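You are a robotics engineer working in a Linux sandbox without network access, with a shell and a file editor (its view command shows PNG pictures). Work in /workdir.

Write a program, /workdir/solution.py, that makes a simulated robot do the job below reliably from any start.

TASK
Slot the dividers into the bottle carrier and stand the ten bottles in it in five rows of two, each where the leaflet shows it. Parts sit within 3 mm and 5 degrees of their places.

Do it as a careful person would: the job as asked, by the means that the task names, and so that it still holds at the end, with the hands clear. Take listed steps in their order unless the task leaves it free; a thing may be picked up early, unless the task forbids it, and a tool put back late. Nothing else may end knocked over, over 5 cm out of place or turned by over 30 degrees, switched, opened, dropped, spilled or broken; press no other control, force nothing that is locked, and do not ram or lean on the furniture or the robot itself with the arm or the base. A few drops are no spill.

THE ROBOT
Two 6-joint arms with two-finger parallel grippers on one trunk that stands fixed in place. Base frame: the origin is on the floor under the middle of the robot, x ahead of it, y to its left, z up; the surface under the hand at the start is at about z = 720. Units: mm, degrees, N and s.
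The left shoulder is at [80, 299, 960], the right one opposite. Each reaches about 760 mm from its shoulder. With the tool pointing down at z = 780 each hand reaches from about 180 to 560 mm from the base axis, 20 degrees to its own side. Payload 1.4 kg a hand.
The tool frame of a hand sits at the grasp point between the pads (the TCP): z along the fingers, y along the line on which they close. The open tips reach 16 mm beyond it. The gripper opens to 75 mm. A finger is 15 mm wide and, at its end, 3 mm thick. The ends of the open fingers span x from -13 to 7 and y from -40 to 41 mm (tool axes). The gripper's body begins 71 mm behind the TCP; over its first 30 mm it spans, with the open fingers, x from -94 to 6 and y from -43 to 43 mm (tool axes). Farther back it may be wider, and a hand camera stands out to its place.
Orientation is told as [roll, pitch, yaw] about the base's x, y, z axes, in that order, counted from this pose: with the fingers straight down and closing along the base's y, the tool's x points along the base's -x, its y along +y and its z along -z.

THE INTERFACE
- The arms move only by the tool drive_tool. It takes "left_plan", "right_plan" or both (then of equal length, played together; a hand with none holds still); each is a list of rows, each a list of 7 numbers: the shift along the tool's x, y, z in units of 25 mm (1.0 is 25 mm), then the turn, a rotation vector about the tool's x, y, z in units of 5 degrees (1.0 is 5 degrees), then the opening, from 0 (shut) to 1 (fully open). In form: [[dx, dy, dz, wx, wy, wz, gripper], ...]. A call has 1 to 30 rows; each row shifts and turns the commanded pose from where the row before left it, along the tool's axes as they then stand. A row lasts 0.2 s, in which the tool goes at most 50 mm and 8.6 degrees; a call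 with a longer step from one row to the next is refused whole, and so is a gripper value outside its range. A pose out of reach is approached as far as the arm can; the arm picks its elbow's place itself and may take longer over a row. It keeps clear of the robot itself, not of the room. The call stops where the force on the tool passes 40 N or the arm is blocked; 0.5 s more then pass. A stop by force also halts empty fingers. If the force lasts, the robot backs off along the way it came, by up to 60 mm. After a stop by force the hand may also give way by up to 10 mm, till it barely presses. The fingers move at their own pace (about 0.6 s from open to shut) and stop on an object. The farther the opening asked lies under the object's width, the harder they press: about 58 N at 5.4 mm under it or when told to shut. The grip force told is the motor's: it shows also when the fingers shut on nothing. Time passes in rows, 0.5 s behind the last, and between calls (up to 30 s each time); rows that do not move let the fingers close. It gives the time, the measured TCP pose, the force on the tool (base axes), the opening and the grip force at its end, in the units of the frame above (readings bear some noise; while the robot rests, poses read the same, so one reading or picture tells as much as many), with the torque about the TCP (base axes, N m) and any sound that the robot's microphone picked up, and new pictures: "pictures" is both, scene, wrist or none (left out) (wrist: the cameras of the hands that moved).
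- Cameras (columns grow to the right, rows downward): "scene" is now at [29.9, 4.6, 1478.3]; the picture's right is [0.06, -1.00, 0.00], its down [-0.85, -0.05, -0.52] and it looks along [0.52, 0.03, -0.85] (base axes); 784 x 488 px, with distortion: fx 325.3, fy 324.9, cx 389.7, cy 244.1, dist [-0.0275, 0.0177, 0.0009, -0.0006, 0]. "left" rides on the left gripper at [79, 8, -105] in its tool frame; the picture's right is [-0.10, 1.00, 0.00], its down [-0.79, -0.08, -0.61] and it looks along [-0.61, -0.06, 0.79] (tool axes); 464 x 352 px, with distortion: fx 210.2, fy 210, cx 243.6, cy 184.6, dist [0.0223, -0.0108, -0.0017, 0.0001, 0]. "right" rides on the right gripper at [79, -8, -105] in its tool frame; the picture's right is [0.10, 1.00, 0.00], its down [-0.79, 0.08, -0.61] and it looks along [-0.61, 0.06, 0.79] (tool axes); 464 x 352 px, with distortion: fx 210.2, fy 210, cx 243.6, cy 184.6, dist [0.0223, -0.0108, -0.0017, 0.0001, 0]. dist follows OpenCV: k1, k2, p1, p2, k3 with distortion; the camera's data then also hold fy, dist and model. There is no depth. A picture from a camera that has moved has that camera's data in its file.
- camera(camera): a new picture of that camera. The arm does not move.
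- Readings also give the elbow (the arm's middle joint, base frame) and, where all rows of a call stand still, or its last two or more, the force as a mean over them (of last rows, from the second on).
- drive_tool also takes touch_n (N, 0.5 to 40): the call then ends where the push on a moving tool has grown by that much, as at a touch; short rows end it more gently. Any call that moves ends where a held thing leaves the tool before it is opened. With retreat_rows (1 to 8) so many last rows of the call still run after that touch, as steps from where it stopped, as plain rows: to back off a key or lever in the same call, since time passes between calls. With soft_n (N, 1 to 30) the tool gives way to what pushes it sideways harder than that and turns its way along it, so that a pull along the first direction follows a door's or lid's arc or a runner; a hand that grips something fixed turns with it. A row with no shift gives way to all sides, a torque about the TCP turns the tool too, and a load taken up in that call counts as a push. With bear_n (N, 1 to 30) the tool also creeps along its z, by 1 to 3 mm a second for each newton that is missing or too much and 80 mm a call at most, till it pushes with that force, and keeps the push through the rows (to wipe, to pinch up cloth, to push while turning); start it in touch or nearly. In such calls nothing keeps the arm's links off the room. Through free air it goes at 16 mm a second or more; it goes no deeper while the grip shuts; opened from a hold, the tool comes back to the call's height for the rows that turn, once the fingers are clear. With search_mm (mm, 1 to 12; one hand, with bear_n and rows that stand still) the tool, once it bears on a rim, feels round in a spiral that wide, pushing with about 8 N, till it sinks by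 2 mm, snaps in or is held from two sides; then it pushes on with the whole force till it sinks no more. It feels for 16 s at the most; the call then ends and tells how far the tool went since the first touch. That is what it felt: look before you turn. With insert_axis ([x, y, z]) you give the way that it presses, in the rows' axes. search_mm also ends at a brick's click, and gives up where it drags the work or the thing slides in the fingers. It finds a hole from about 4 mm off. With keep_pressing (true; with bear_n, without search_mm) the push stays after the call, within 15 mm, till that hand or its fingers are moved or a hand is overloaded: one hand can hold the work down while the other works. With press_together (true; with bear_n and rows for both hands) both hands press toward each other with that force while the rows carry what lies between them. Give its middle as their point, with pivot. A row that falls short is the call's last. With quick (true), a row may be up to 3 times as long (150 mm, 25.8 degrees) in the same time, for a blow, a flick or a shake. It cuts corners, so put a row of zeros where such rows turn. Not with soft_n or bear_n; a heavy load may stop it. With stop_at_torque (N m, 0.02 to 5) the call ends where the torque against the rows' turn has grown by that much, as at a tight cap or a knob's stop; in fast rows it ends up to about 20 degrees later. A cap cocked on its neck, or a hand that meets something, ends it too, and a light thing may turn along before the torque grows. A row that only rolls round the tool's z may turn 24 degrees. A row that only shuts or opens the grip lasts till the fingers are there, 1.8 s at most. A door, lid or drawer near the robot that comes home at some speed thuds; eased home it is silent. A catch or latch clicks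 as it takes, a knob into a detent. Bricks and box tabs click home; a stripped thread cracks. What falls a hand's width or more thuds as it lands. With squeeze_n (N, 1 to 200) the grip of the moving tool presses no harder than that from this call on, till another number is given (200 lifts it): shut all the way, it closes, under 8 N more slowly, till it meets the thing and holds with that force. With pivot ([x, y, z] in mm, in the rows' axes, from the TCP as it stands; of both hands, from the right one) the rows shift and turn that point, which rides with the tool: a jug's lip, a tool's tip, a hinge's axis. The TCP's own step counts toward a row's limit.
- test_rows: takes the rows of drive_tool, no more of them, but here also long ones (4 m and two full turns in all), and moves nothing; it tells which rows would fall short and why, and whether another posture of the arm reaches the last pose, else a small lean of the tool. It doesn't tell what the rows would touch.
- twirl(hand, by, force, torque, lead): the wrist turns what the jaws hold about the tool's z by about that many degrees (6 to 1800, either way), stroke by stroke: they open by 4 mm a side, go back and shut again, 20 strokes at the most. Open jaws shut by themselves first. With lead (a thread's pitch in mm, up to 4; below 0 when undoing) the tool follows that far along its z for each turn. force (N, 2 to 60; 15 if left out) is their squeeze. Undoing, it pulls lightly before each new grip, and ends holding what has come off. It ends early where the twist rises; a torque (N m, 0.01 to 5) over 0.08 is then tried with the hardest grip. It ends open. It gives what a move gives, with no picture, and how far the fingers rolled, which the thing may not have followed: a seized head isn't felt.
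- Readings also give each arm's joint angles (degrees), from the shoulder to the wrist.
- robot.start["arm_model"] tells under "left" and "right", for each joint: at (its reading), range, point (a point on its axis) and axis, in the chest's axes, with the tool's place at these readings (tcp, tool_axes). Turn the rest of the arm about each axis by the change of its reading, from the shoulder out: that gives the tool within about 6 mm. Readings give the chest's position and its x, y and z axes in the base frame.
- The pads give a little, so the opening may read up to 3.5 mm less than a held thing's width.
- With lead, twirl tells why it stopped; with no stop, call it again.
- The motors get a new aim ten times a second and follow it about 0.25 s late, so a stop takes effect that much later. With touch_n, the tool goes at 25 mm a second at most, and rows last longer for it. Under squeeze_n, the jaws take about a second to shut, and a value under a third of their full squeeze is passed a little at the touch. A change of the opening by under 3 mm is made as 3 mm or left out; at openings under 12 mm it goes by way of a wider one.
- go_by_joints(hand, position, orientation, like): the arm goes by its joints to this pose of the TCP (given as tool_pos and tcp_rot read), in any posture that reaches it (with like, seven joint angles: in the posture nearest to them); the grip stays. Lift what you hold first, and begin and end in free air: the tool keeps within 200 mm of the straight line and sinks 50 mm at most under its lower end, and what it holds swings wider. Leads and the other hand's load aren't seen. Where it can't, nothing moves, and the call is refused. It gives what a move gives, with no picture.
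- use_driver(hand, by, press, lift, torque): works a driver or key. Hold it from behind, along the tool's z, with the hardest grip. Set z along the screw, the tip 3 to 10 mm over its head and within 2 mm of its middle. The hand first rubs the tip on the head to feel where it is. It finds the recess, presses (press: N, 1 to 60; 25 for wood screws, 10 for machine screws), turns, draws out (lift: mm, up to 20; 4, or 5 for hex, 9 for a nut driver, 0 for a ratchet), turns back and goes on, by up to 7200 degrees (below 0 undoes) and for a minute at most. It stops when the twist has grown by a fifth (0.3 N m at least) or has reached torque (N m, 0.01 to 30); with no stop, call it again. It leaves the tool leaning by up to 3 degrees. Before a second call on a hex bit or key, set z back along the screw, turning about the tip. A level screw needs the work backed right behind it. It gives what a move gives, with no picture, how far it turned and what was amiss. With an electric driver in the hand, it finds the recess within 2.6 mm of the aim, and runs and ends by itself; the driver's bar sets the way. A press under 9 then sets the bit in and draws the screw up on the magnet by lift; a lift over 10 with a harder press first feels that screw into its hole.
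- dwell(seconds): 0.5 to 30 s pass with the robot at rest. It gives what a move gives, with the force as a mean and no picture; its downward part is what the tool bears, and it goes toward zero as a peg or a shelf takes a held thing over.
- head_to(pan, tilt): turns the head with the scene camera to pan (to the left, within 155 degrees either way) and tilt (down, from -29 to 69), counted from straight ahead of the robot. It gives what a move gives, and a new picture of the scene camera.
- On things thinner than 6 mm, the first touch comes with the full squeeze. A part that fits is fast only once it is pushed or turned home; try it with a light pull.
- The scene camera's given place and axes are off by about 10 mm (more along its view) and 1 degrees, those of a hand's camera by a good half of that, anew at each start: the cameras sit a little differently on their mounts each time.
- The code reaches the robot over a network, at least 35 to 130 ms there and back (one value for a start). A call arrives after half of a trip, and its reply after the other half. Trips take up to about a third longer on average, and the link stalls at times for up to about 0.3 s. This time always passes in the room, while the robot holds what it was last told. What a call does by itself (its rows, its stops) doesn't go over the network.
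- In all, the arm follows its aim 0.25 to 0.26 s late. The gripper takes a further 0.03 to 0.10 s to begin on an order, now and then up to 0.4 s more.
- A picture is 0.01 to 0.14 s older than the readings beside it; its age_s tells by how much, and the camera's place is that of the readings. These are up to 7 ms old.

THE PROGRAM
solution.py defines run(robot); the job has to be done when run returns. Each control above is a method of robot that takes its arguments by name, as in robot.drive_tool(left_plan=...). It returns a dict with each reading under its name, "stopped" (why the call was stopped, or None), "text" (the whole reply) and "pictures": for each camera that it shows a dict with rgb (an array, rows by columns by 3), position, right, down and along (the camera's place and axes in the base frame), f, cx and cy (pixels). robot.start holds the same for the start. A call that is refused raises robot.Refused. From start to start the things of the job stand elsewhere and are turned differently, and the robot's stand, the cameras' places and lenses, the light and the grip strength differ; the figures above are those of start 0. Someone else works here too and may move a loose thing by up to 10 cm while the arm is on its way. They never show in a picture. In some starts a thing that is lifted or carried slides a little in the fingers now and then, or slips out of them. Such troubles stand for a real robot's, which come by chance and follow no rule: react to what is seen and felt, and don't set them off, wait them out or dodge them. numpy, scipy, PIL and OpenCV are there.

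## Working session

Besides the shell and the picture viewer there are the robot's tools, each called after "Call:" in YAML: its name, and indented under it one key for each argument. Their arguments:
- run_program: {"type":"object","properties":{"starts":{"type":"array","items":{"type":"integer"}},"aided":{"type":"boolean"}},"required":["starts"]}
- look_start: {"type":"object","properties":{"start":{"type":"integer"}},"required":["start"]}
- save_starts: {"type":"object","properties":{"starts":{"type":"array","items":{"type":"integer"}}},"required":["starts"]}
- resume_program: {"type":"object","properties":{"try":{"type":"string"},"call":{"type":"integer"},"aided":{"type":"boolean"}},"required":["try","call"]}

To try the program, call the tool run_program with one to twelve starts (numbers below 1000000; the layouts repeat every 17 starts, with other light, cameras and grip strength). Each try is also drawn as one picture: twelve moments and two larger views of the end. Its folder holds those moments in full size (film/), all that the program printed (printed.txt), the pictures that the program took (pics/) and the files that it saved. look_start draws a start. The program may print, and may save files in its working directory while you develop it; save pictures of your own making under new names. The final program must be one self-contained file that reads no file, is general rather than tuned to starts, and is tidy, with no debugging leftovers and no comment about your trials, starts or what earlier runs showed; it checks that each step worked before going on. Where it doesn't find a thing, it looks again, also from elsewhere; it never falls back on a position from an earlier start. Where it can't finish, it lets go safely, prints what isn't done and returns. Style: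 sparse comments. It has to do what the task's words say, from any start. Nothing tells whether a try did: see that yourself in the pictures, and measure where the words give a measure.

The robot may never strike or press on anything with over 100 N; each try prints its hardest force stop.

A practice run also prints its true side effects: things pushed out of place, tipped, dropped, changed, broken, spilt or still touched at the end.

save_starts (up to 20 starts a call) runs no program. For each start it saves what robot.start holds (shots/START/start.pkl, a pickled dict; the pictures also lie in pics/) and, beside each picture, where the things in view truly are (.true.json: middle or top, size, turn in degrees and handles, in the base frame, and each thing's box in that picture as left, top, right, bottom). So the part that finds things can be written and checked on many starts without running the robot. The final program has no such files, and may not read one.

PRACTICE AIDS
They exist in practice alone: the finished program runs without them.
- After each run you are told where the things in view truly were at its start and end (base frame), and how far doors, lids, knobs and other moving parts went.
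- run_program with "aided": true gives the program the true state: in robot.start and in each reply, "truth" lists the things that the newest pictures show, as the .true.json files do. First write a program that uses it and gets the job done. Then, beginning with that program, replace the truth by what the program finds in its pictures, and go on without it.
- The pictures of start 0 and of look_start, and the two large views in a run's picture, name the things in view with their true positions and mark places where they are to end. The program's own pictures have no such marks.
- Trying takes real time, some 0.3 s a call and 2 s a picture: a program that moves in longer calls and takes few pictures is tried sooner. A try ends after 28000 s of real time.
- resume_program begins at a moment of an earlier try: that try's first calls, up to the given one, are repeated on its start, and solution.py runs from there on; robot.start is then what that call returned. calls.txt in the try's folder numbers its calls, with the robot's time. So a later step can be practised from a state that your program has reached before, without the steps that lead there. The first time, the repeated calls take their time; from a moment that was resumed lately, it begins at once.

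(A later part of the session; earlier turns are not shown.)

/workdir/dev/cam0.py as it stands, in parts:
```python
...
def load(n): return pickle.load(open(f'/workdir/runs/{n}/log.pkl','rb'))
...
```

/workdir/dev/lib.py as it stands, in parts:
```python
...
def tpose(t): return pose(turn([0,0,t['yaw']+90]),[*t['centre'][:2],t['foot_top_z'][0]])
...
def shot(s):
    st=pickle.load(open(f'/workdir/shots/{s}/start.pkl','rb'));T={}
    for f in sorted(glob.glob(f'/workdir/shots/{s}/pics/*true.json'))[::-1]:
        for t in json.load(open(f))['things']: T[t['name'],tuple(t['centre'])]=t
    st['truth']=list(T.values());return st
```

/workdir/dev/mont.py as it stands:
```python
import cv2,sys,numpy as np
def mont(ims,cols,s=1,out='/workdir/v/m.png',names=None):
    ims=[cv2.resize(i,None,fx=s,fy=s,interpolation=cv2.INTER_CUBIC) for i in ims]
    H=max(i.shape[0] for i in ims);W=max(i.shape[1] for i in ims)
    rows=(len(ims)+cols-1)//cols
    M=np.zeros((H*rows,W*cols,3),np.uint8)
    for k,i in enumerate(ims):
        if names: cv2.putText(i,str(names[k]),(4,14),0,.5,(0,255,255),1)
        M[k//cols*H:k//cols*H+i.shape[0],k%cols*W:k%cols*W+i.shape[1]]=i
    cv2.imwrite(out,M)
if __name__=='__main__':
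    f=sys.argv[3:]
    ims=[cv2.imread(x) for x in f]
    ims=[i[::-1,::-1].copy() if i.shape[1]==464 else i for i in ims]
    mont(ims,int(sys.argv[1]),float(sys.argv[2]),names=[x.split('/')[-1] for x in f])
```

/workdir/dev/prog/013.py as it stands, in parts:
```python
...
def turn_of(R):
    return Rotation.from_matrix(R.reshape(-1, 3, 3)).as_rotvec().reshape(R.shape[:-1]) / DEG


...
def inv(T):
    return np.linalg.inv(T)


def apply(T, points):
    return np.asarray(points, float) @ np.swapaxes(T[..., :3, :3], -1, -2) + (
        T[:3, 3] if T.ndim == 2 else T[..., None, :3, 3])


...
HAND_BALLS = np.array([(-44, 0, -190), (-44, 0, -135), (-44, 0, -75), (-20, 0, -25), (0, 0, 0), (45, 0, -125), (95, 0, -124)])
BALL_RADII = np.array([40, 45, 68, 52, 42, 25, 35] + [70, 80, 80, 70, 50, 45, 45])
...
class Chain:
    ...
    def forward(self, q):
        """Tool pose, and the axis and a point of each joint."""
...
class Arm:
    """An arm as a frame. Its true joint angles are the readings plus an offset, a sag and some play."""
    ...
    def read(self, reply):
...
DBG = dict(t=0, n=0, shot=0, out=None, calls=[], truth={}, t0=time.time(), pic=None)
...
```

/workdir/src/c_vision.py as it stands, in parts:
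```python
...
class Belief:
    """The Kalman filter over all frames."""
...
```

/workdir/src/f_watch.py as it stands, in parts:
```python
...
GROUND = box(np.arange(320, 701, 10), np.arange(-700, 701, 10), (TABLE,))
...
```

Call:
run_program:
  starts: [18,19,21,24,25,27]
  aided: true

```text
start 18: the program ran to its end; ended at 1545 s after 1305 calls; force stops 0; side effects: none; picture: runs/013_start18/film.png
truly, at the start (base frame, mm): bottle carrier middle [559.0, -4.0, 771.0], turned -92.0 degrees; divider middle [565.0, 381.0, 760.0], turned -91.0 degrees; divider middle [564.0, 331.0, 760.0], turned -91.0 degrees; divider middle [562.0, 281.0, 760.0], turned -91.0 degrees; divider middle [561.0, 231.0, 760.0], turned -91.0 degrees; small black sports bottle middle [394.0, -378.0, 801.0], turned -1.0 degrees; small pink bottle middle [440.0, 309.0, 792.0], turned 36.0 degrees; small green bottle middle [568.0, -250.0, 798.0], turned 73.0 degrees; small blue bottle middle [395.0, -288.0, 793.0], turned 110.0 degrees; coral pocket flask middle [438.0, 223.0, 800.0], turned 147.0 degrees; small lilac bottle middle [565.0, -422.0, 798.0], turned -176.0 degrees; purple pocket flask middle [482.0, -248.0, 800.0], turned -139.0 degrees; small white bottle middle [442.0, 395.0, 799.0], turned -102.0 degrees; small yellow bottle middle [479.0, -420.0, 785.0], turned -65.0 degrees; small grey bottle middle [536.0, -335.0, 787.0], turned -28.0 degrees; small bottle tray middle [481.0, -334.0, 726.0], turned -91.0 degrees
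truly, at the end (base frame, mm): bottle carrier middle [559.0, -4.0, 771.0], turned -92.0 degrees; divider middle [556.0, -94.0, 766.0], turned -92.0 degrees; divider middle [558.0, -34.0, 766.0], turned -92.0 degrees; divider middle [561.0, 27.0, 766.0], turned -93.0 degrees; divider middle [563.0, 87.0, 766.0], turned -93.0 degrees; small black sports bottle middle [598.0, 117.0, 808.0], turned -23.0 degrees; small pink bottle middle [531.0, 120.0, 798.0], turned 65.0 degrees; small green bottle middle [594.0, 56.0, 804.0], turned 156.0 degrees; small blue bottle middle [531.0, 60.0, 799.0], turned 158.0 degrees; coral pocket flask middle [591.0, -5.0, 806.0], turned 104.0 degrees; small lilac bottle middle [528.0, -2.0, 804.0], turned -91.0 degrees; purple pocket flask middle [588.0, -66.0, 806.0], turned 36.0 degrees; small white bottle middle [526.0, -62.0, 805.0], turned -144.0 degrees; small yellow bottle middle [585.0, -128.0, 791.0], turned 14.0 degrees; small grey bottle middle [522.0, -126.0, 793.0], turned 13.0 degrees; small bottle tray middle [480.0, -334.0, 726.0], turned -92.0 degrees

start 19: the program ran to its end; ended at 5363 s after 2866 calls; force stops 0; side effects: carrier lilac on the floor; carrier grey was dropped, not set down; carrier pink was dropped, not set down; carrier lilac was dropped, not set down; carrier coral was dropped, not set down; picture: runs/013_start19/film.png
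truly, at the start (base frame, mm): bottle carrier middle [549.0, -10.0, 771.0], turned -99.0 degrees; divider middle [547.0, 412.0, 760.0], turned -86.0 degrees; divider middle [551.0, 362.0, 760.0], turned -86.0 degrees; divider middle [555.0, 312.0, 760.0], turned -86.0 degrees; divider middle [559.0, 262.0, 760.0], turned -86.0 degrees; small black sports bottle middle [398.0, -381.0, 801.0], turned 0.0 degrees; small pink bottle middle [430.0, 328.0, 792.0], turned 41.0 degrees; small green bottle middle [571.0, -251.0, 798.0], turned 74.0 degrees; small blue bottle middle [399.0, -291.0, 793.0], turned 111.0 degrees; coral pocket flask middle [437.0, 242.0, 800.0], turned 152.0 degrees; small lilac bottle middle [570.0, -423.0, 798.0], turned -175.0 degrees; purple pocket flask middle [485.0, -251.0, 800.0], turned -138.0 degrees; small white bottle middle [424.0, 414.0, 799.0], turned -97.0 degrees; small yellow bottle middle [484.0, -423.0, 785.0], turned -64.0 degrees; small grey bottle middle [540.0, -337.0, 787.0], turned -27.0 degrees; small bottle tray middle [485.0, -337.0, 726.0], turned -90.0 degrees
truly, at the end (base frame, mm): bottle carrier middle [549.0, -9.0, 771.0], turned -99.0 degrees; divider middle [535.0, -100.0, 766.0], turned -99.0 degrees; divider middle [545.0, -39.0, 766.0], turned -99.0 degrees; divider middle [554.0, 21.0, 766.0], turned -99.0 degrees; divider middle [564.0, 81.0, 766.0], turned -99.0 degrees; small black sports bottle middle [601.0, 107.0, 808.0], turned -34.0 degrees; small pink bottle middle [253.0, 370.0, 456.0], turned 111.0 degrees; small green bottle middle [591.0, 46.0, 804.0], turned 84.0 degrees; small blue bottle middle [527.0, 56.0, 799.0], turned 120.0 degrees; coral pocket flask middle [192.0, 219.0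, 453.0], turned 91.0 degrees; small lilac bottle middle [661.0, -857.0, 25.0], turned -7.0 degrees; purple pocket flask middle [571.0, -74.0, 806.0], turned -128.0 degrees; small white bottle middle [508.0, -64.0, 805.0], turned -149.0 degrees; small yellow bottle middle [562.0, -134.0, 791.0], turned 17.0 degrees; small grey bottle middle [499.0, -125.0, 793.0], turned -16.0 degrees; small bottle tray middle [485.0, -337.0, 726.0], turned -90.0 degrees
Not done: the pink bottle is not in its place.
Not done: the coral bottle is not in its place.
Not done: the lilac bottle is not in its place.

start 21: the program ran to its end; ended at 1182 s after 1297 calls; force stops 0; side effects: none; picture: runs/013_start21/film.png
truly, at the start (base frame, mm): bottle carrier middle [530.0, 9.0, 771.0], turned -97.0 degrees; divider middle [542.0, 402.0, 760.0], turned -92.0 degrees; divider middle [541.0, 352.0, 760.0], turned -92.0 degrees; divider middle [539.0, 302.0, 760.0], turned -92.0 degrees; divider middle [538.0, 252.0, 760.0], turned -92.0 degrees; small black sports bottle middle [396.0, -347.0, 801.0], turned 1.0 degrees; small pink bottle middle [417.0, 330.0, 792.0], turned 35.0 degrees; small green bottle middle [567.0, -215.0, 798.0], turned 75.0 degrees; small blue bottle middle [395.0, -257.0, 793.0], turned 112.0 degrees; coral pocket flask middle [415.0, 244.0, 800.0], turned 146.0 degrees; small lilac bottle middle [569.0, -387.0, 798.0], turned -174.0 degrees; purple pocket flask middle [481.0, -216.0, 800.0], turned -137.0 degrees; small white bottle middle [419.0, 416.0, 799.0], turned -103.0 degrees; small yellow bottle middle [483.0, -388.0, 785.0], turned -63.0 degrees; small grey bottle middle [537.0, -301.0, 787.0], turned -26.0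 degrees; divider tray middle [505.0, 328.0, 732.0], turned -92.0 degrees
truly, at the end (base frame, mm): bottle carrier middle [530.0, 9.0, 771.0], turned -97.0 degrees; divider middle [520.0, -82.0, 766.0], turned -97.0 degrees; divider middle [527.0, -22.0, 766.0], turned -97.0 degrees; divider middle [534.0, 39.0, 766.0], turned -97.0 degrees; divider middle [541.0, 99.0, 766.0], turned -97.0 degrees; small black sports bottle middle [577.0, 126.0, 808.0], turned -26.0 degrees; small pink bottle middle [513.0, 133.0, 798.0], turned -162.0 degrees; small green bottle middle [369.0, -491.0, 748.0], turned 3.0 degrees; small blue bottle middle [396.0, -258.0, 793.0], turned 112.0 degrees; coral pocket flask middle [415.0, 495.0, 796.0], turned -164.0 degrees; small lilac bottle middle [569.0, -387.0, 798.0], turned -174.0 degrees; purple pocket flask middle [481.0, -216.0, 800.0], turned -137.0 degrees; small white bottle middle [380.0, 569.0, 795.0], turned -110.0 degrees; small yellow bottle middle [483.0, -388.0, 785.0], turned -63.0 degrees; small grey bottle middle [537.0, -301.0, 787.0], turned -26.0 degrees; divider tray middle [505.0, 328.0, 732.0], turned -92.0 degrees
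Not done: the green bottle is not in its place.
Not done: the blue bottle is not in its place.
Not done: the coral bottle is not in its place.
Not done: the lilac bottle is not in its place.
Not done: the purple bottle is not in its place.
Not done: the white bottle is not in its place.
Not done: the yellow bottle is not in its place.
Not done: the grey bottle is not in its place.

start 24: the program ran to its end; ended at 4098 s after 2430 calls; force stops 0; side effects: carrier green was dropped, not set down; carrier pink was dropped, not set down; carrier purple was dropped, not set down; picture: runs/013_start24/film.png
truly, at the start (base frame, mm): bottle carrier middle [562.0, 6.0, 771.0], turned -90.0 degrees; divider middle [552.0, 391.0, 760.0], turned -87.0 degrees; divider middle [554.0, 341.0, 760.0], turned -87.0 degrees; divider middle [557.0, 291.0, 760.0], turned -87.0 degrees; divider middle [559.0, 241.0, 760.0], turned -87.0 degrees; small black sports bottle middle [398.0, -346.0, 801.0], turned -1.0 degrees; small pink bottle middle [433.0, 310.0, 792.0], turned 40.0 degrees; small green bottle middle [572.0, -217.0, 798.0], turned 73.0 degrees; small blue bottle middle [399.0, -256.0, 793.0], turned 110.0 degrees; coral pocket flask middle [437.0, 224.0, 800.0], turned 151.0 degrees; small lilac bottle middle [569.0, -389.0, 798.0], turned -176.0 degrees; purple pocket flask middle [486.0, -216.0, 800.0], turned -139.0 degrees; small white bottle middle [429.0, 396.0, 799.0], turned -98.0 degrees; small yellow bottle middle [483.0, -388.0, 785.0], turned -65.0 degrees; small grey bottle middle [540.0, -303.0, 787.0], turned -28.0 degrees; divider tray middle [521.0, 314.0, 732.0], turned -87.0 degrees
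truly, at the end (base frame, mm): bottle carrier middle [563.0, 6.0, 771.0], turned -89.0 degrees; divider middle [552.0, 391.0, 760.0], turned -87.0 degrees; divider middle [554.0, 341.0, 760.0], turned -87.0 degrees; divider middle [557.0, 291.0, 760.0], turned -87.0 degrees; divider middle [562.0, 97.0, 766.0], turned -89.0 degrees; small black sports bottle middle [594.0, 129.0, 808.0], turned 2.0 degrees; small pink bottle middle [227.0, 311.0, 456.0], turned -86.0 degrees; small green bottle middle [595.0, 67.0, 804.0], turned 118.0 degrees; small blue bottle middle [531.0, 67.0, 799.0], turned 41.0 degrees; coral pocket flask middle [596.0, 6.0, 806.0], turned -113.0 degrees; small lilac bottle middle [533.0, 6.0, 804.0], turned -126.0 degrees; purple pocket flask middle [596.0, -55.0, 806.0], turned 143.0 degrees; small white bottle middle [532.0, -54.0, 805.0], turned -113.0 degrees; small yellow bottle middle [595.0, -116.0, 791.0], turned 16.0 degrees; small grey bottle middle [532.0, -116.0, 793.0], turned 20.0 degrees; small bottle tray middle [485.0, -302.0, 726.0], turned -91.0 degrees
Not done: the second divider is not in its place.
Not done: the third divider is not in its place.
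Not done: the fourth divider is not in its place.
Not done: the pink bottle is not in its place.

start 25: the program ran to its end; ended at 785 s after 1174 calls; force stops 0; side effects: none; picture: runs/013_start25/film.png
truly, at the start (base frame, mm): bottle carrier middle [569.0, 17.0, 771.0], turned -80.0 degrees; divider middle [538.0, 443.0, 760.0], turned -79.0 degrees; divider middle [548.0, 394.0, 760.0], turned -79.0 degrees; divider middle [558.0, 345.0, 760.0], turned -79.0 degrees; divider middle [568.0, 296.0, 760.0], turned -79.0 degrees; small black sports bottle middle [395.0, -400.0, 801.0], turned 3.0 degrees; small pink bottle middle [433.0, 345.0, 792.0], turned 48.0 degrees; small green bottle middle [560.0, -260.0, 798.0], turned 77.0 degrees; small blue bottle middle [390.0, -310.0, 793.0], turned 114.0 degrees; coral pocket flask middle [450.0, 261.0, 800.0], turned 159.0 degrees; small lilac bottle middle [569.0, -432.0, 798.0], turned -172.0 degrees; purple pocket flask middle [474.0, -265.0, 800.0], turned -135.0 degrees; small white bottle middle [416.0, 429.0, 799.0], turned -90.0 degrees; small yellow bottle middle [483.0, -437.0, 785.0], turned -61.0 degrees; small grey bottle middle [534.0, -348.0, 787.0], turned -24.0 degrees; small bottle tray middle [479.0, -351.0, 726.0], turned -87.0 degrees
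truly, at the end (base frame, mm): bottle carrier middle [569.0, 17.0, 771.0], turned -80.0 degrees; divider middle [586.0, -56.0, 803.0], turned -76.0 degrees; divider middle [575.0, -12.0, 766.0], turned -80.0 degrees; divider middle [564.0, 48.0, 766.0], turned -80.0 degrees; divider middle [554.0, 107.0, 766.0], turned -80.0 degrees; small black sports bottle middle [395.0, -400.0, 801.0], turned 3.0 degrees; small pink bottle middle [375.0, 210.0, 788.0], turned 68.0 degrees; small green bottle middle [560.0, -260.0, 798.0], turned 77.0 degrees; small blue bottle middle [390.0, -310.0, 793.0], turned 114.0 degrees; coral pocket flask middle [414.0, 509.0, 796.0], turned -161.0 degrees; small lilac bottle middle [569.0, -432.0, 798.0], turned -172.0 degrees; purple pocket flask middle [474.0, -265.0, 800.0], turned -135.0 degrees; small white bottle middle [416.0, 589.0, 795.0], turned -110.0 degrees; small yellow bottle middle [483.0, -437.0, 785.0], turned -61.0 degrees; small grey bottle middle [534.0, -348.0, 787.0], turned -24.0 degrees; small bottle tray middle [479.0, -351.0, 726.0], turned -87.0 degrees
Not done: the fourth divider is not in its place.
Not done: the black bottle is not in its place.
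Not done: the pink bottle is not in its place.
Not done: the green bottle is not in its place.
Not done: the blue bottle is not in its place.
Not done: the coral bottle is not in its place.
Not done: the lilac bottle is not in its place.
Not done: the purple bottle is not in its place.
Not done: the white bottle is not in its place.
Not done: the yellow bottle is not in its place.
Not done: the grey bottle is not in its place.

start 27: the program ran to its end; ended at 1027 s after 897 calls; force stops 0; side effects: carrier purple was dropped, not set down; carrier green was dropped, not set down; carrier grey was dropped, not set down; picture: runs/013_start27/film.png
truly, at the start (base frame, mm): bottle carrier middle [575.0, 13.0, 771.0], turned -94.0 degrees; divider middle [540.0, 421.0, 760.0], turned -85.0 degrees; divider middle [545.0, 371.0, 760.0], turned -85.0 degrees; divider middle [550.0, 322.0, 760.0], turned -85.0 degrees; divider middle [554.0, 272.0, 760.0], turned -85.0 degrees; small black sports bottle middle [391.0, -349.0, 801.0], turned -4.0 degrees; small pink bottle middle [425.0, 335.0, 792.0], turned 42.0 degrees; small green bottle middle [572.0, -231.0, 798.0], turned 70.0 degrees; small blue bottle middle [397.0, -259.0, 793.0], turned 107.0 degrees; coral pocket flask middle [433.0, 249.0, 800.0], turned 153.0 degrees; small lilac bottle middle [559.0, -402.0, 798.0], turned -179.0 degrees; purple pocket flask middle [486.0, -225.0, 800.0], turned -142.0 degrees; small white bottle middle [417.0, 421.0, 799.0], turned -96.0 degrees; small yellow bottle middle [474.0, -396.0, 785.0], turned -68.0 degrees; small grey bottle middle [535.0, -314.0, 787.0], turned -31.0 degrees; small bottle tray middle [480.0, -310.0, 726.0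], turned -94.0 degrees
truly, at the end (base frame, mm): bottle carrier middle [574.0, 15.0, 771.0], turned -94.0 degrees; divider middle [569.0, -76.0, 766.0], turned -94.0 degrees; divider middle [573.0, -15.0, 766.0], turned -94.0 degrees; divider middle [577.0, 45.0, 766.0], turned -94.0 degrees; divider middle [581.0, 107.0, 766.0], turned -94.0 degrees; small black sports bottle middle [614.0, 133.0, 808.0], turned -28.0 degrees; small pink bottle middle [550.0, 138.0, 798.0], turned 9.0 degrees; small green bottle middle [612.0, 75.0, 804.0], turned -90.0 degrees; small blue bottle middle [547.0, 78.0, 799.0], turned 173.0 degrees; coral pocket flask middle [606.0, 13.0, 806.0], turned 110.0 degrees; small lilac bottle middle [541.0, 16.0, 804.0], turned -133.0 degrees; purple pocket flask middle [603.0, -47.0, 806.0], turned -84.0 degrees; small white bottle middle [540.0, -44.0, 805.0], turned -108.0 degrees; small yellow bottle middle [599.0, -109.0, 791.0], turned 9.0 degrees; small grey bottle middle [535.0, -104.0, 793.0], turned 5.0 degrees; small bottle tray middle [480.0, -310.0, 726.0], turned -94.0 degrees
```

```bash
cd /workdir/dev && cat > story.sh <<'E'
# story.sh RUN n : troubles, seeks and rescues
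grep -E "TROUBLE|REFUS|STEP rescue|seek|PICK" /workdir/runs/$1/out.txt | awk -v a=${3:-0} '$1>=a' | sed -E 's/; the commanded.*//; s/ bottle//; s/TROUBLE/!/; s/the //g; s/true \[[^]]*\]//; s/([0-9][0-9])\.[0-9]*/\1/g; s/ +/ /g; s/ at \[[^]]*\]//' | cut -c1-125 | head -${2:-20}
E
for s in 18 27; do echo == $s; bash story.sh 013_start$s 70 | grep -v -E "PICK .* 7[12][0-9] ?\]"; done; for s in 19 21 24 25; do echo == $s; bash story.sh 013_start$s 200 | grep -v -E "PICK .* 7[12][0-9] ?\]" | head -14; done
```

```text
== 18
302 ! divider is not seen in hand
353 ! EMULATED drop in row 5
467 ! pink is caught on something
529 ! EMULATED drop in row 10
532 seek green True 0.81 [ 490 -293 746] [-0.86 -0.5 -0.07] tilt 90 abs [ 2.98 7.23 -2.96]
532 seek purple True 0.78 [ 374 -225 753] [-0.99 0.12 0.09] tilt 85 abs [-1.03 6.93 -0.52]
546 STEP rescue green 1 372
592 STEP rescue green 2 373
592 PICK green [ 553 -258 750 ] right merit 2.37 tilt 50
655 STEP rescue purple 1 193
655 PICK purple [ 448 -233 748] right merit 20 tilt 49
666 REFUSED go_by_joints it found no way there; nothing moved
666 ! out of reach
677 STEP rescue purple 2 193
677 PICK purple [ 449 -233 747] right merit 20 tilt 49
683 ! out of reach
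691 STEP rescue purple 3 193
691 PICK purple [ 449 -234 747] right merit 20 tilt 49
696 ! out of reach
705 STEP rescue purple 4 193
705 PICK purple [ 449 -233 747] right merit 20 tilt 49
710 ! out of reach
719 STEP rescue purple 5 193
719 PICK purple [ 448 -233 747] right merit 20 tilt 49
724 ! out of reach
733 STEP rescue purple 6 193
733 PICK purple [ 448 -233 747] right merit 20 tilt 49
738 ! out of reach
747 STEP rescue purple 7 193
747 PICK purple [ 448 -233 747] right merit 20 tilt 49
752 ! out of reach
761 STEP rescue purple 8 193
761 PICK purple [ 448 -233 747] right merit 20 tilt 49
766 ! out of reach
874 PICK blue [521 67 730] right merit 14 tilt 35
1032 ! EMULATED drop in row 9
1036 seek lilac True 0.79 [ 504 -185 735] [-0.95 0.29 -0.15] tilt 98 abs [ 7.43 5.32 -14]
1045 STEP rescue lilac 1 191
1045 PICK purple [ 446 -237 746] right merit 25 tilt 50
1093 ! out of reach
1119 STEP rescue lilac 2 191
1119 PICK lilac [ 565 -203 759] right merit 0.93 tilt 49
1156 ! hand does not get to lilac
1169 STEP rescue lilac 3 191
1169 PICK lilac [ 564 -200 758] right merit -4.15 tilt 49
1208 ! hand does not get to lilac
1213 seek lilac True 0.69 [ 494 -177 744] [-1. 0.02 -0.02] tilt 91 abs [-2.69 9.89 -0.25]
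1224 STEP rescue lilac 4 187
1224 PICK lilac [ 568 -178 745] right merit 11 tilt 42
== 27
439 ! EMULATED drop in row 8
443 seek green True 0.75 [ 484 -164 744] [-1. 0.09 -0.03] tilt 92 abs [-5.82 0.91 -1.18]
453 STEP rescue green 1 266
453 PICK green [ 557 -171 748] right merit 10 tilt 49
695 ! EMULATED drop in row 9
876 ! EMULATED drop in row 10
879 seek grey True 0.74 [ 505 -169 792] [-0. 0.15 0.99] tilt 9 abs [-6.44 1.75 -0.26]
890 STEP rescue grey 1 69
890 PICK grey [ 504 -177 730] right merit 25 tilt 63
954 ! place of grey keeps moving
== 19
 52 ! EMULATED drop in row 8
 56 seek coral False 0.58 [314 258 795] [0. 0. 1.] tilt 90 abs [122 39 342]
 65 seek coral False 0.58 [314 258 795] [0. 0. 1.] tilt 90 abs [122 39 342]
 76 seek coral False 0.58 [313 258 795] [0. 0. 1.] tilt 90 abs [121 39 342]
 86 seek coral False 0.58 [314 258 795] [0. 0. 1.] tilt 90 abs [122 39 342]
 95 seek coral False 0.58 [314 258 795] [0. 0. 1.] tilt 90 abs [122 39 342]
106 seek coral False 0.58 [313 258 795] [0. 0. 1.] tilt 90 abs [121 39 342]
116 seek coral False 0.58 [313 258 795] [0. 0. 1.] tilt 90 abs [121 39 342]
125 seek coral False 0.58 [314 258 795] [0. 0. 1.] tilt 90 abs [122 39 342]
194 ! EMULATED drop in row 9
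198 seek pink False 0.58 [364 340 787 ] [0. 0. 1.] tilt 90 abs [111 -29 331 ]
198 seek coral False 0.58 [313 257 794] [0. 0. 1.] tilt 90 abs [121 38 341]
211 seek pink False 0.58 [362 336 787] [-0. -0. 1.] tilt 90 abs [109 -33 331]
211 seek coral False 0.58 [313 257 794 ] [0. 0. 1.] tilt 90 abs [121 38 341 ]
== 21
117 ! EMULATED drop in row 7
121 seek pink True 0.78 [453 317 764] [0.92 0.3 0.24] tilt 76 abs [-7.58 2.65 -0.34]
121 seek divider False 0.58 [532 305 759] [ 0. -0. 1.] true None
147 STEP rescue pink 1 60
147 PICK pink [391 298 748] left merit 7.1 tilt 100
211 STEP rescue pink 2 60
211 PICK pink [552 489 745] left merit 12 tilt 70
434 ! EMULATED drop in row 6
601 ! EMULATED drop in row 8
605 seek green True 0.79 [ 726 -234 744] [ 1. -0.01 -0.02] tilt 90 abs [-3.66 5.79 -0.19]
621 STEP rescue green 1 345
621 PICK green [ 653 -233 744] right merit 15 tilt 140
675 ! green does not go down
695 ! green does not go down
== 24
110 ! stopped in row 9 (left hand): held thing left tool
137 ! EMULATED drop in row 8
140 seek pink False 0.58 [366 238 787] [-0. -0. 1.] tilt 90 abs [139 -72 331]
148 seek pink False 0.58 [366 238 787] [-0. -0. 1.] tilt 90 abs [139 -72 331]
158 seek pink False 0.58 [366 237 787] [-0. -0. 1.] tilt 90 abs [139 -73 331]
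168 seek pink False 0.58 [365 237 787] [-0. -0. 1.] tilt 90 abs [138 -73 331]
177 seek pink False 0.58 [366 238 787] [-0. -0. 1.] tilt 90 abs [139 -72 331]
188 seek pink False 0.58 [366 238 787] [-0. -0. 1.] tilt 90 abs [139 -72 331]
197 seek pink False 0.58 [366 238 787] [-0. -0. 1.] tilt 90 abs [139 -72 331]
206 seek pink False 0.58 [366 238 787] [-0. -0. 1.] tilt 90 abs [139 -72 331]
213 ! pink is not where it should be
216 seek pink False 0.58 [366 238 787] [-0. -0. 1.] tilt 90 abs [139 -72 331]
224 seek pink False 0.58 [366 238 787] [-0. 0. 1.] tilt 90 abs [139 -72 331]
235 seek pink False 0.58 [366 238 787] [-0. 0. 1.] tilt 90 abs [139 -72 331]
== 25
354 ! divider is not seen in hand
371 ! divider is not seen in hand
392 ! divider is not seen in hand
397 ! there is no place for divider
401 ! there is no place for divider
405 ! there is no place for divider
409 ! there is no place for divider
412 ! there is no place for divider
416 ! there is no place for divider
420 ! there is no place for divider
423 ! there is no place for divider
427 ! there is no place for divider
431 ! there is no place for divider
435 ! there is no place for divider
```

```bash
cd /workdir/dev && cat > win.sh <<'E'
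# win.sh RUN t0 t1 [width] [exclude]
awk -v a=$2 -v b=$3 '$1>=a && $1<=b' /workdir/runs/$1/out.txt | grep -v -E "${5:-follow|nudge| look }" | sed -E 's/([0-9][0-9][0-9])\.[0-9]*/\1/g; s/(\.[0-9])[0-9]+([] ])/\1\2/g; s/ +/ /g' | cut -c1-${4:-150}
E
sed -i 's/; s\/(\\.\[0-9\])\[0-9\]+(\[\] \])\/\\1\\2\/g//' win.sh; bash win.sh 013_start25 325 398 140 "follow|nudge| look |steer"| head -50; echo; bash win.sh 013_start18 290 303 140 "follow|nudge| look |steer"
```

```text
326 shot 74 call 320
326 hold 0.72 slid [ 0.05 -0. -0.05] [0.01 0.09 0.01] w 4.2 
328 shot 75 call 324
328 hold 0.71 slid [-0.23 0.01 0.05] [-0.01 0.1 -0. ] w 4.2 
330 shot 76 call 328
330 hold 0.72 slid [-0.15 -0. 0.02] [-0. 0.08 -0. ] w 4.2 
332 shot 77 call 332
332 hold 0.72 slid [ 0.29 -0.01 -0.06] [-0. -0.1 -0.01] w 4.2 
334 shot 78 call 336
334 hold 0.72 slid [-0.13 0. -0.09] [-0.01 -0.08 -0.01] w 4.2 
336 shot 79 call 340
336 hold 0.7 slid [-0.1 -0. 0.19] [-0.01 0.16 -0.01] w 4.2 
337 shot 80 call 344
337 hold 0.75 slid [ 0.1 0. -0.1] [ 0. -0.08 0. ] w 4.2 
343 sunk False [ 1.35 -1.19 57.49] 0.82
346 shot 81 call 351
346 hold 0.73 slid [0.12 0.01 0.05] [-0. -0.07 -0.02] w 4.2 
346 entered [ 0.5 -0.02 57.41] 1.79 true [ 1.11 -0.08 57.5 ] tilt 2 abs [ 1.12 16.21 -0.1 ] carrier [568 32.81] 11.54
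348 shot 82 call 355
348 hold 0.73 slid [-0.03 -0. -0.04] [ 0.01 -0.08 0.01] w 4.2 
350 sunk True [-0.66 0.75 39.75] 1.14
350 shot 83 call 359
350 hold 0.68 slid [0.09 0. 0.16] [-0.02 0.02 -0. ] w 4.2 
350 entered [-0.57 0.41 39.22] 1.17 true [ 0.13 0.09 39.5 ] tilt 1 abs [ 0.93 16.45 -0.3 ] carrier [568 32.85] 11.51
354 shot 84 call 363
354 hold 0 slid [-0.07 0. -0.02] [-0. 0.02 -0. ] w 4.2 
354 TROUBLE the divider is not seen in the hand
359 shot 85 call 368
359 stock None []
359 shot 86 call 371
359 stock 1 []
359 STEP fourth divider 2 61.76
359 travel left room [19.29 26.02] via [587 -56.99 871] [587 -56.67 877] [587 -56.67 877] lack 0.0 0.0 0.0
362 shot 87 call 375
362 hold 0.69 slid [0.02 0.01 0. ] [ 0.01 0.17 -0. ] w 4.2 
362 SLOT -91.5
364 shot 88 call 379
364 hold 0.74 slid [ 0.25 -0.02 0.03] [ 0.01 -0.33 -0.02] w 4.2 
366 shot 89 call 383
366 hold 0.73 slid [-0.17 0.01 0.07] [-0. 0.04 -0.01] w 4.2 
368 sunk True [-1.13 0.83 40.45] 0.91
368 shot 90 call 387
368 hold 0.7 slid [0.33 0.01 0.34] [-0.02 0.08 -0.02] w 4.2 
368 entered [-0.55 0.53 40.54] 0.99 true [ 0.13 0.09 40.5 ] tilt 1 abs [ 1.16 16.44 0.02] carrier [568 32.71] 11.53
371 locate left 0 74 0.62
371 shot 91 call 391
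371 hold 0 slid [-0.02 0. -0. ] [-0. 0.01 -0. ] w 4.2 
371 TROUBLE the divider is not seen in the hand
377 shot 92 call 396
377 stock None []

292 shot 55 call 244
292 hold 0.7 slid [-2.83 0.15 2.89] [ 0.03 0.8 -0.19] w 4.0 
292 SLOT -91.5
295 shot 56 call 248
295 hold 0.7 slid [-0.27 0.02 -0.29] [ 0.01 -0. -0.03] w 4.0 
296 shot 57 call 252
296 hold 0.7 slid [0.02 0.01 0.12] [ 0. 0.16 -0. ] w 4.0 
298 sunk True [-0.62 0.88 42.9 ] 1.05
298 shot 58 call 256
298 hold 0.68 slid [-0.28 -0.03 -0.45] [-0.01 -0.13 0.03] w 4.0 
298 entered [-0.93 0.27 42.08] 0.96 true [-0.82 0.42 43.5 ] tilt 1 abs [-3.75 10.28 -1.45] carrier [554 6.56] -1.2
302 locate left 0 78 0.54
302 locate left 1.2 78 0.55
302 shot 59 call 260
302 hold 0 slid [-0.06 0.01 -0.01] [ 0. 0.03 -0.01] w 4.0 
302 TROUBLE the divider is not seen in the hand
```

```bash
cd /workdir/dev && grep -E "^(354|302)\..*( look |follow)" ../runs/013_start25/out.txt ../runs/013_start18/out.txt -h | cut -c1-200; grep -h PICK ../runs/013_start25/out.txt | tail -1;  bash win.sh 013_start25 392 398 140; python replay.py 013_start25 83,84 1.3
```

```text
354.1    follow left 10 divider short [-0.    0.13  0.44  0.66 -0.01 -0.46] way [ 0  1  1 -1  1 -1] err [-0.14 -0.42  2.77]
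354.1   look carr:60 blac:69 pink:72 gree:79 blue:85 cora:73 lila:68 purp:75 whit:72 yell:70 grey:78
302.5    follow left 11 divider short [ 0.    0.06  0.77  1.12 -0.1  -0.  ] way [ 0  1  1 -1  1  0] err [ 0.45 -0.03  2.88]
302.5   look carr:60 blac:73 pink:76 gree:81 blue:81 cora:78 lila:74 purp:73 whit:77 yell:79 grey:79 divi:67
354.7    follow left 2 None short [-0. -0.  0. -0. -0.  0.] way [0 0 0 0 0 0] err [ 0.29 -0.56  0.36]
279.5 PICK divider [524.78 457.21 723.29] left merit 13.75 at [ 0.  0. 61.] tilt 60.0
392 locate left 0 51 0.59
392 shot 98 call 419
392 hold 0 slid [-0.01 0. 0.08] [-0. -0.01 0. ] w 4.2 
392 TROUBLE the divider is not seen in the hand
397 shot 99 call 424
397 stock None []
397 shot 100 call 427
397 stock 1 []
397 STEP fourth divider 4 61.85
397 TROUBLE there is no place for the divider
```

View /workdir/v/m.png

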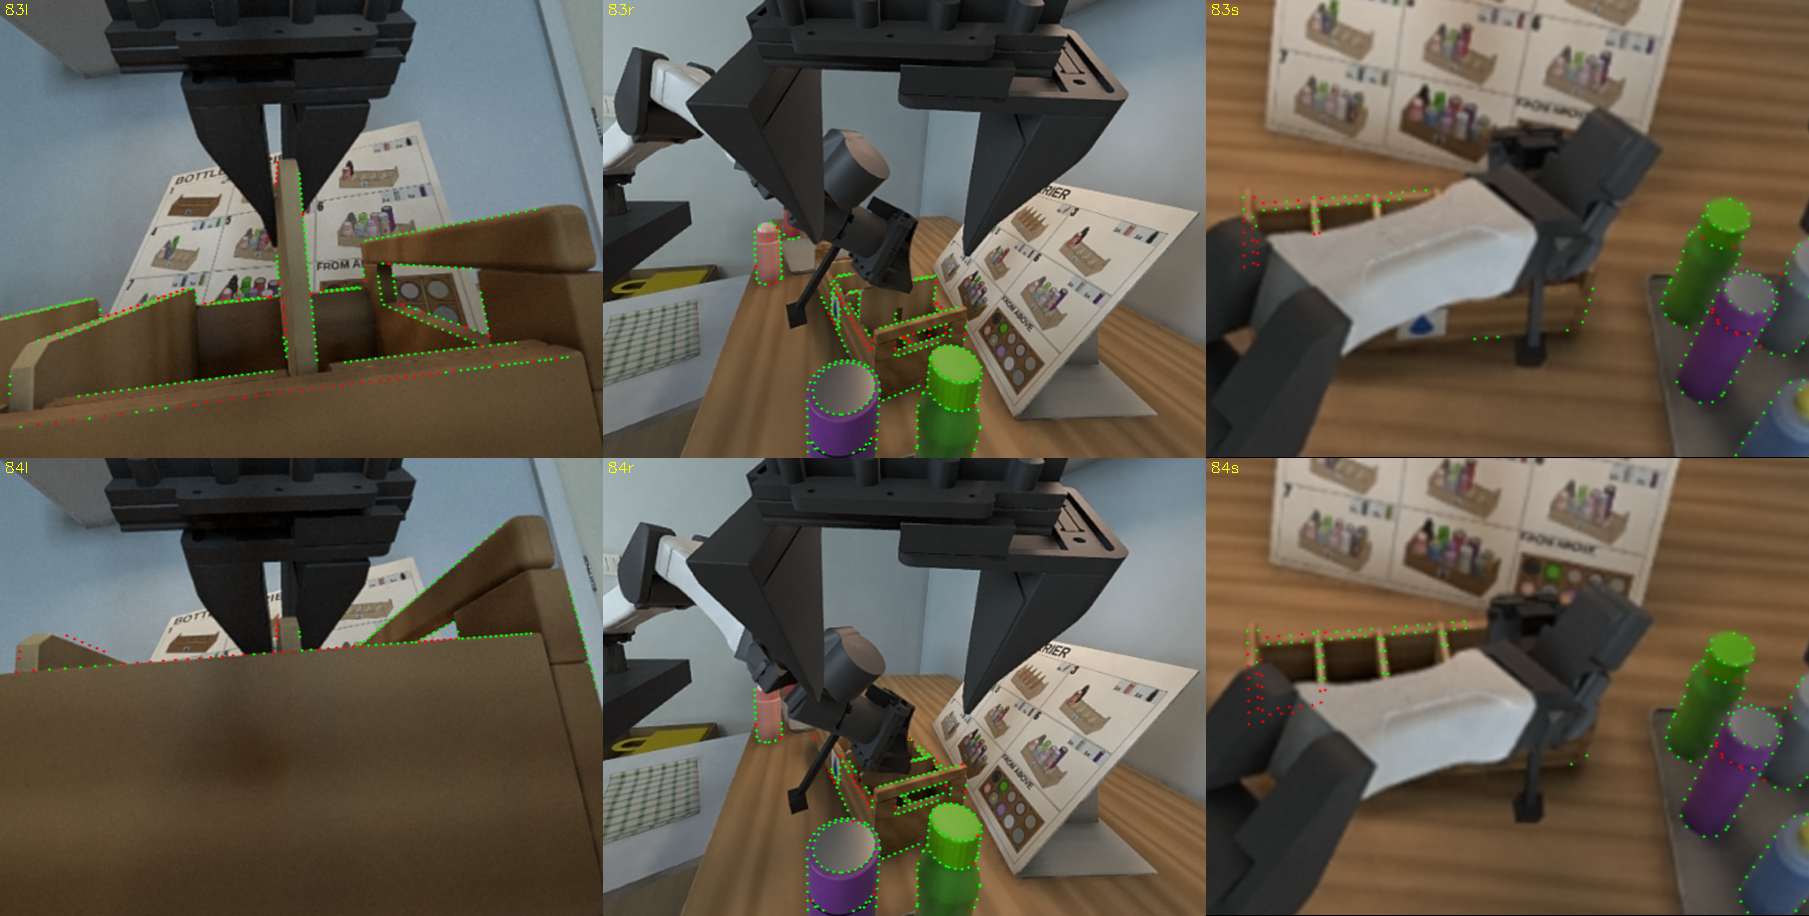

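```bash
cd /workdir/dev && bash win.sh 013_start21 640 676 170 "nudge| look |shot|spot" | tail -16; echo; grep -E "^(666|683)\..*(REPLY|travel)" ../runs/013_start18/out.txt | cut -c1-330;  grep -E "^(65[0-9]|66[0-9]|108[0-9]|109[0-3])\..*(travel|REPLY)" ../runs/013_start18/out.txt | cut -c1-300; echo; bash win.sh 013_start18 1140 1157 150 "look |shot|spot"; echo; bash win.sh 013_start18 455 468 150 "look |shot|spot"
```

```text
660 STAND green
664 follow right 13 green short [ 0.1 0.16 0.01 -0.84 -0.19 -0.21] way [ 1 1 1 -1 1 -1] err [ 2.55 -2.13 3.16]
664 locate right 1.2 31 0.8
664 hold 0.7 slid [3.14 0.05 0.83] [-0.17 0.01 -0. ] w 44.2 
664 steer [ 1.53 3.53 -5.62 1.04 -0.63 0.21]
666 locate right 1.2 31 0.81
666 hold 0.79 slid [ 3.7 -0.01 1.07] [-0.48 1.08 0.01] w 44.2 
666 steer [-1.64 0.64 -5.62 -0.35 1.1 1.18]
668 locate right 1.2 28 0.81
668 hold 0.81 slid [2.56 0.02 0.66] [-0.31 -0.33 -0.01] w 44.2 
668 steer [-0.85 0.96 -5.92 -0.3 0.21 1.28]
670 locate right 1.2 29 0.74
670 hold 0.8 slid [1.45 0.02 0.2 ] [-0.23 -1.09 -0.03] w 44.2 
670 steer [-1.32 0.7 -6.03 -0.34 -0.82 1.66]
675 land left [13.94 -7.17 10.86]
675 TROUBLE the green does not go down

666.5 REPLY drive_tool None {'right hand out of reach, approached as far as the arm can': "row 11 (row 11: the arm would meet the robot's body; short by 3.0 mm and 0.0 degrees)"}
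655.7   travel right room [17.32 25.73] via [399.82  18.43 896.31] [ 241.58 -238.01  866.12] [ 307.83 -215.43  816.12] lack 0.0 0.0 0.0
666.5 REPLY drive_tool None {'right hand out of reach, approached as far as the arm can': "row 11 (row 11: the arm would meet the robot's body; short by 3.0 mm and 0.0 degrees)"}
669.3   travel right room [29.47 60.  ] via [ 307.41 -213.56  865.68] [ 370. -200. 1000.] [ 370. -200. 1000.] lack 0.0 0.0 0.0
1083.8   travel right room [60. 28.] via [ 386.09 -228.06  843.59] [266.09 -97.02 874.62] [372.99   8.21 824.62] lack 0.0 0.0 0.0
1092.4 REPLY drive_tool None {'right hand out of reach, approached as far as the arm can': "row 3 (row 3: the arm would meet the robot's body; short by 4.0 mm and 2.0 degrees)"}

1145 follow right 46 None short [-0.08 0.09 -0.3 0.09 -0.47 0.07] way [-1 1 -1 -1 -1 -1] err [1.6 1.77 1.49]
1145 steer [ 1.5 -5.88 -4.63 -0.73 -1.04 -0.95]
1149 follow right 12 None short [-0. 0.84 -0.45 -3.14 -1.92 -1.08] way [ 0 1 1 -1 1 -1] err [ 9.02 0.88 12.47]
1149 steer [-10.77 -2.53 -10.9 -0.48 5.08 1.42]
1150 nudge [ 0. 0. 0. 3.71 -2.16 1.13] got [ 0.06 -0.19 -0.23 0.73 -0.15 0.35] urge [0. 0. 0. 0. 0. 0.] bias [ 0.02 0.09 -0.28 0.16 -0.04 -0.06]
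1150 steer [-12.22 -3.15 -10.99 -0.61 5.18 2.21]
1152 nudge [ 0. 0. 0. 4.03 -2.24 1.04] got [ 0.02 -0.17 -0.09 0.66 -0.03 0.44] urge [ 0. 0. 0. 0.25 -0.25 0.25] bias [ 0.02 0.12 -0.16 0.16 -0.04 -0.0
1152 steer [-12.86 -2.99 -10.92 -0.65 5.1 2.66]
1153 nudge [ 0. 0. 0. 4.08 -2.42 0.87] got [ 0. -0.31 -0.21 1.24 -0.21 0.28] urge [ 0. 0. 0. 0.5 -0.5 0.25] bias [ 0.02 0.16 -0.16 0.16 -0.04 -0.06]
1153 steer [-12.36 -2.93 -10.72 -0.42 4.72 2.56]
1155 nudge [ 0. 0. 0. 3.94 -2.3 1.07] got [ 0.06 -0.34 -0.32 1.34 -0.21 0.76] urge [ 0. 0. 0. 0.75 -0.75 0.5 ] bias [ 0.02 0.22 -0.06 0.16 -0.04 -0.06
1155 steer [-12.94 -3.54 -10.84 -0.69 4.46 2.81]
1156 nudge [ 0. 0. 0. 4.07 -2.3 0.84] got [ 0.06 -0.55 -0.01 1.61 -0.56 0.14] urge [ 0. 0. 0. 1. -1. 0.5] bias [ 0.02 0.29 0.1 0.16 -0.04 -0.06]
1156 steer [ -9.31 -2.59 -10.81 -0.3 3.28 2.64]
1156 TROUBLE the hand does not get to the lilac

459 follow left 19 pink short [-0.06 -1.06 -0.92 0.8 0.02 -0.17] way [ 1 1 -1 -1 1 1] err [-0.35 -0.64 -4.88]
459 hold 0.74 slid [-0.08 -0.25 0.31] [-0.13 -0.05 -0. ] w 45.9 BIAS pink 100 -0.6 0.4 -0.5
459 STAND pink
459 steer [ 4.97 -0.04 4.94 0.17 -1.3 -0.12]
461 nudge [ 0. -0.59 0. -0.59 0. 0. ] got [ 0.01 -0.08 0.11 -0.23 0. 0.01] urge [0. 0. 0. 0. 0. 0.] bias [-0.06 -0.05 0.31 -0.25 -0.07 -0.11]
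461 hold 0.73 slid [-0.02 -0.08 0.03] [-0.06 -0.02 -0. ] w 45.9 BIAS pink 100 -0.7 -0.0 -0.2
461 steer [ 3.92 0.07 4.59 0.19 -1.09 -0.12]
463 nudge [ 0. -0.55 0. -0.44 0. 0. ] got [ 0.06 -0.08 0.07 -0.39 0.12 0.05] urge [ 0. -0.25 0. -0.25 0. 0. ] bias [-0.06 -0.05 0.31 -0.25 -0.07 -0.11
463 hold 0.73 slid [ 0.01 -0.03 0.06] [-0.03 -0. -0. ] w 45.9 BIAS pink 101 -1.3 0.2 -0.6
463 steer [ 1.78 0.01 4.07 0.21 -0.71 -0.13]
467 follow left 10 pink short [-0. -1.49 1.4 3.43 0.05 -0. ] way [ 0 -1 1 -1 1 0] err [-6.06 2.17 16.43]
467 hold 0.71 slid [-0.41 -0.11 0.13] [-0.02 0.18 0. ] w 45.9 BIAS pink 60 -0.8 -0.8 -0.4
467 TROUBLE the pink is caught on something
```

```bash
cd /workdir/dev && cat > q.py <<'E'
import sys
code__=sys.argv[3];sys.argv=sys.argv[:3]
exec(open('replay.py').read());DBG['out']=None;B=job.belief;L,R=job.arms
exec(code__)
E
python q.py 013_start25 100 "
for d in job.dividers: T=inv(job.carrier.pose)@d.pose;print(T[:3,3],turn_of(T[:3,:3]))
T=job.carrier.pose@SLOTS[3];p=job.plan_held(L,T);print(p.merit,L.solve(np.array([T@p.pick,shift(z=85)@T@p.pick])),L.local,job.clearance(T@p.pick,hand_skin(13),job.obstacles(L)))
" & python - <<'E'
from lib import *
for s in range(17):
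    T=shot(s)['truth'];c=tpose([t for t in T if t['name']=='bottle carrier'][0])
    if s==0: print({t['name'] for t in T})
    for t in T:
        if 'leaf' in t['name'] or 'instr' in t['name'] or 'card' in t['name']: print(apply(inv(c),t['centre']),t['size'],t['yaw']+90-turn_of(c[:3,:3])[2])
E
wait
```

```text
{'small black sports bottle', 'small blue bottle', 'small lilac bottle', 'small bottle tray', 'divider', 'small pink bottle', 'small green bottle', 'bottle carrier', 'small white bottle', 'small grey bottle', 'small yellow bottle', 'coral pocket flask', 'purple pocket flask'}
[-0.2  32.49 10.08] [ 1.25 -0.06 -0.06]
[  0.31 -29.11  10.07] [ 0.87  0.14 -0.16]
[ 0.33 92.36 10.06] [0.61 0.07 0.02]
[  0.33 -90.43  87.9 ] [1.56 0.02 0.01]
-53.83167009202468 (array([[ 44.63,  68.92,  64.02,  -9.02, 141.31,  27.93],
       [ 44.63,  59.2 ,  62.63,   2.1 , 141.31,  27.93]]), array([31.2 , 30.15])) [[-1.65  0.03  0.33  1.9  -0.63 -2.2 ]
 [ 0.    0.11  0.05  0.43 -0.44  0.03]
 [ 0.03  0.07 -0.02 -0.16  0.01 -0.1 ]] -8.748454743382808
```

```bash
cd /workdir/dev && bash win.sh 013_start27 925 955 150 "nudge| look |shot|spot|follow" | tail -12; cat > body.py <<'E'
from lib import *
import re
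for run in sys.argv[1:]:
    C=pickle.load(open(f'/workdir/runs/{run}/calls.pkl','rb'));st=C[0][2]
    B=Belief();A=[Arm(B,n,st) for n in('left','right')];lo=[]
    for i,(n,k,r) in enumerate(C):
        if not isinstance(r,dict) or 'left_tool_pos' not in r: continue
        for a in A: a.read(r)
        if n=='drive_tool':
            a=A[0] if 'left_plan' in k else A[1];b=apply(a.chain.forward(a.q)[0],HAND_BALLS)
            if "robot's body" in r['text']: print(r['time_s'],a.q,b[[0,2,6]].round().tolist(),(b[:,0]-BALL_RADII[:7]).min().round())
            else: lo.append(((b[:,0]-BALL_RADII[:7]).min().round(),a.q[2].round(),a.q[1].round()))
    print(sorted(lo)[:8])
E
python body.py 013_start18 | cut -c1-200 | sed -n '1,3p;9,12p'; cat > vm.py <<'E'
import sys,subprocess,cv2,numpy as np
from mont import mont
from concurrent.futures import ThreadPoolExecutor
def f(r):
    subprocess.run(['python','q.py',r,'4',"v=job.votes.reshape(len(np.unique(GROUND[:,0])),-1)[::-1,::-1];im=np.dstack([0*v,(v>0.02)*255,(v<-.005)*160]).astype('uint8');cv2.imwrite('/tmp/vm%s.png',cv2.resize(im,None,fx=4,fy=4,interpolation=0))"%r],capture_output=True);return cv2.imread(f'/tmp/vm{r}.png')
ims=list(ThreadPoolExecutor(2).map(f,sys.argv[1:]));mont([np.pad(i,((3,3),(3,3),(0,0)),constant_values=255) for i in ims],3,names=sys.argv[1:])
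E
python vm.py 013_start18 013_start19 013_start21 013_start24 013_start25 013_start27 012_start22 012_start23 012_start26
```

```text
938 hold 0.62 slid [ 0.1 34.57 15.69] [15.71 0.99 -0.82] w 47.7 
938 travel right room [23.09 28. ] via [ 399 -64.93 1012] [ 368 -160 937] [ 431 -131 887] lack 0.0 0.0 0.0
954 hold 0.75 slid [ 1.01 -37.65 -5.65] [-15.81 -1.24 0.22] w 47.7 
954 TROUBLE the place of the grey keeps moving
666.5 [ 30.91  -0.19 149.82   4.69 118.23  27.85] [[241.0, -178.0, 995.0], [307.0, -203.0, 904.0], [166.0, -193.0, 862.0]] 131.0
682.4 [ 30.33  -2.71 149.38   7.6  117.94  26.4 ] [[240.0, -182.0, 1004.0], [306.0, -206.0, 913.0], [164.0, -199.0, 871.0]] 129.0
696.1 [ 30.54  -2.81 149.4    8.03 118.04  26.68] [[239.0, -181.0, 1004.0], [304.0, -206.0, 912.0], [163.0, -198.0, 872.0]] 128.0
1092.4 [ 73.11  25.66 122.85  46.96 139.49 -63.58] [[129.0, -10.0, 964.0], [207.0, -54.0, 892.0], [241.0, -92.0, 1030.0]] 89.0
[(6.0, 103.0, -21.0), (68.0, 151.0, -26.0), (84.0, 69.0, 20.0), (90.0, 123.0, 26.0), (94.0, 124.0, 25.0), (119.0, 148.0, -15.0), (120.0, 96.0, 3.0), (120.0, 97.0, 2.0)]
```

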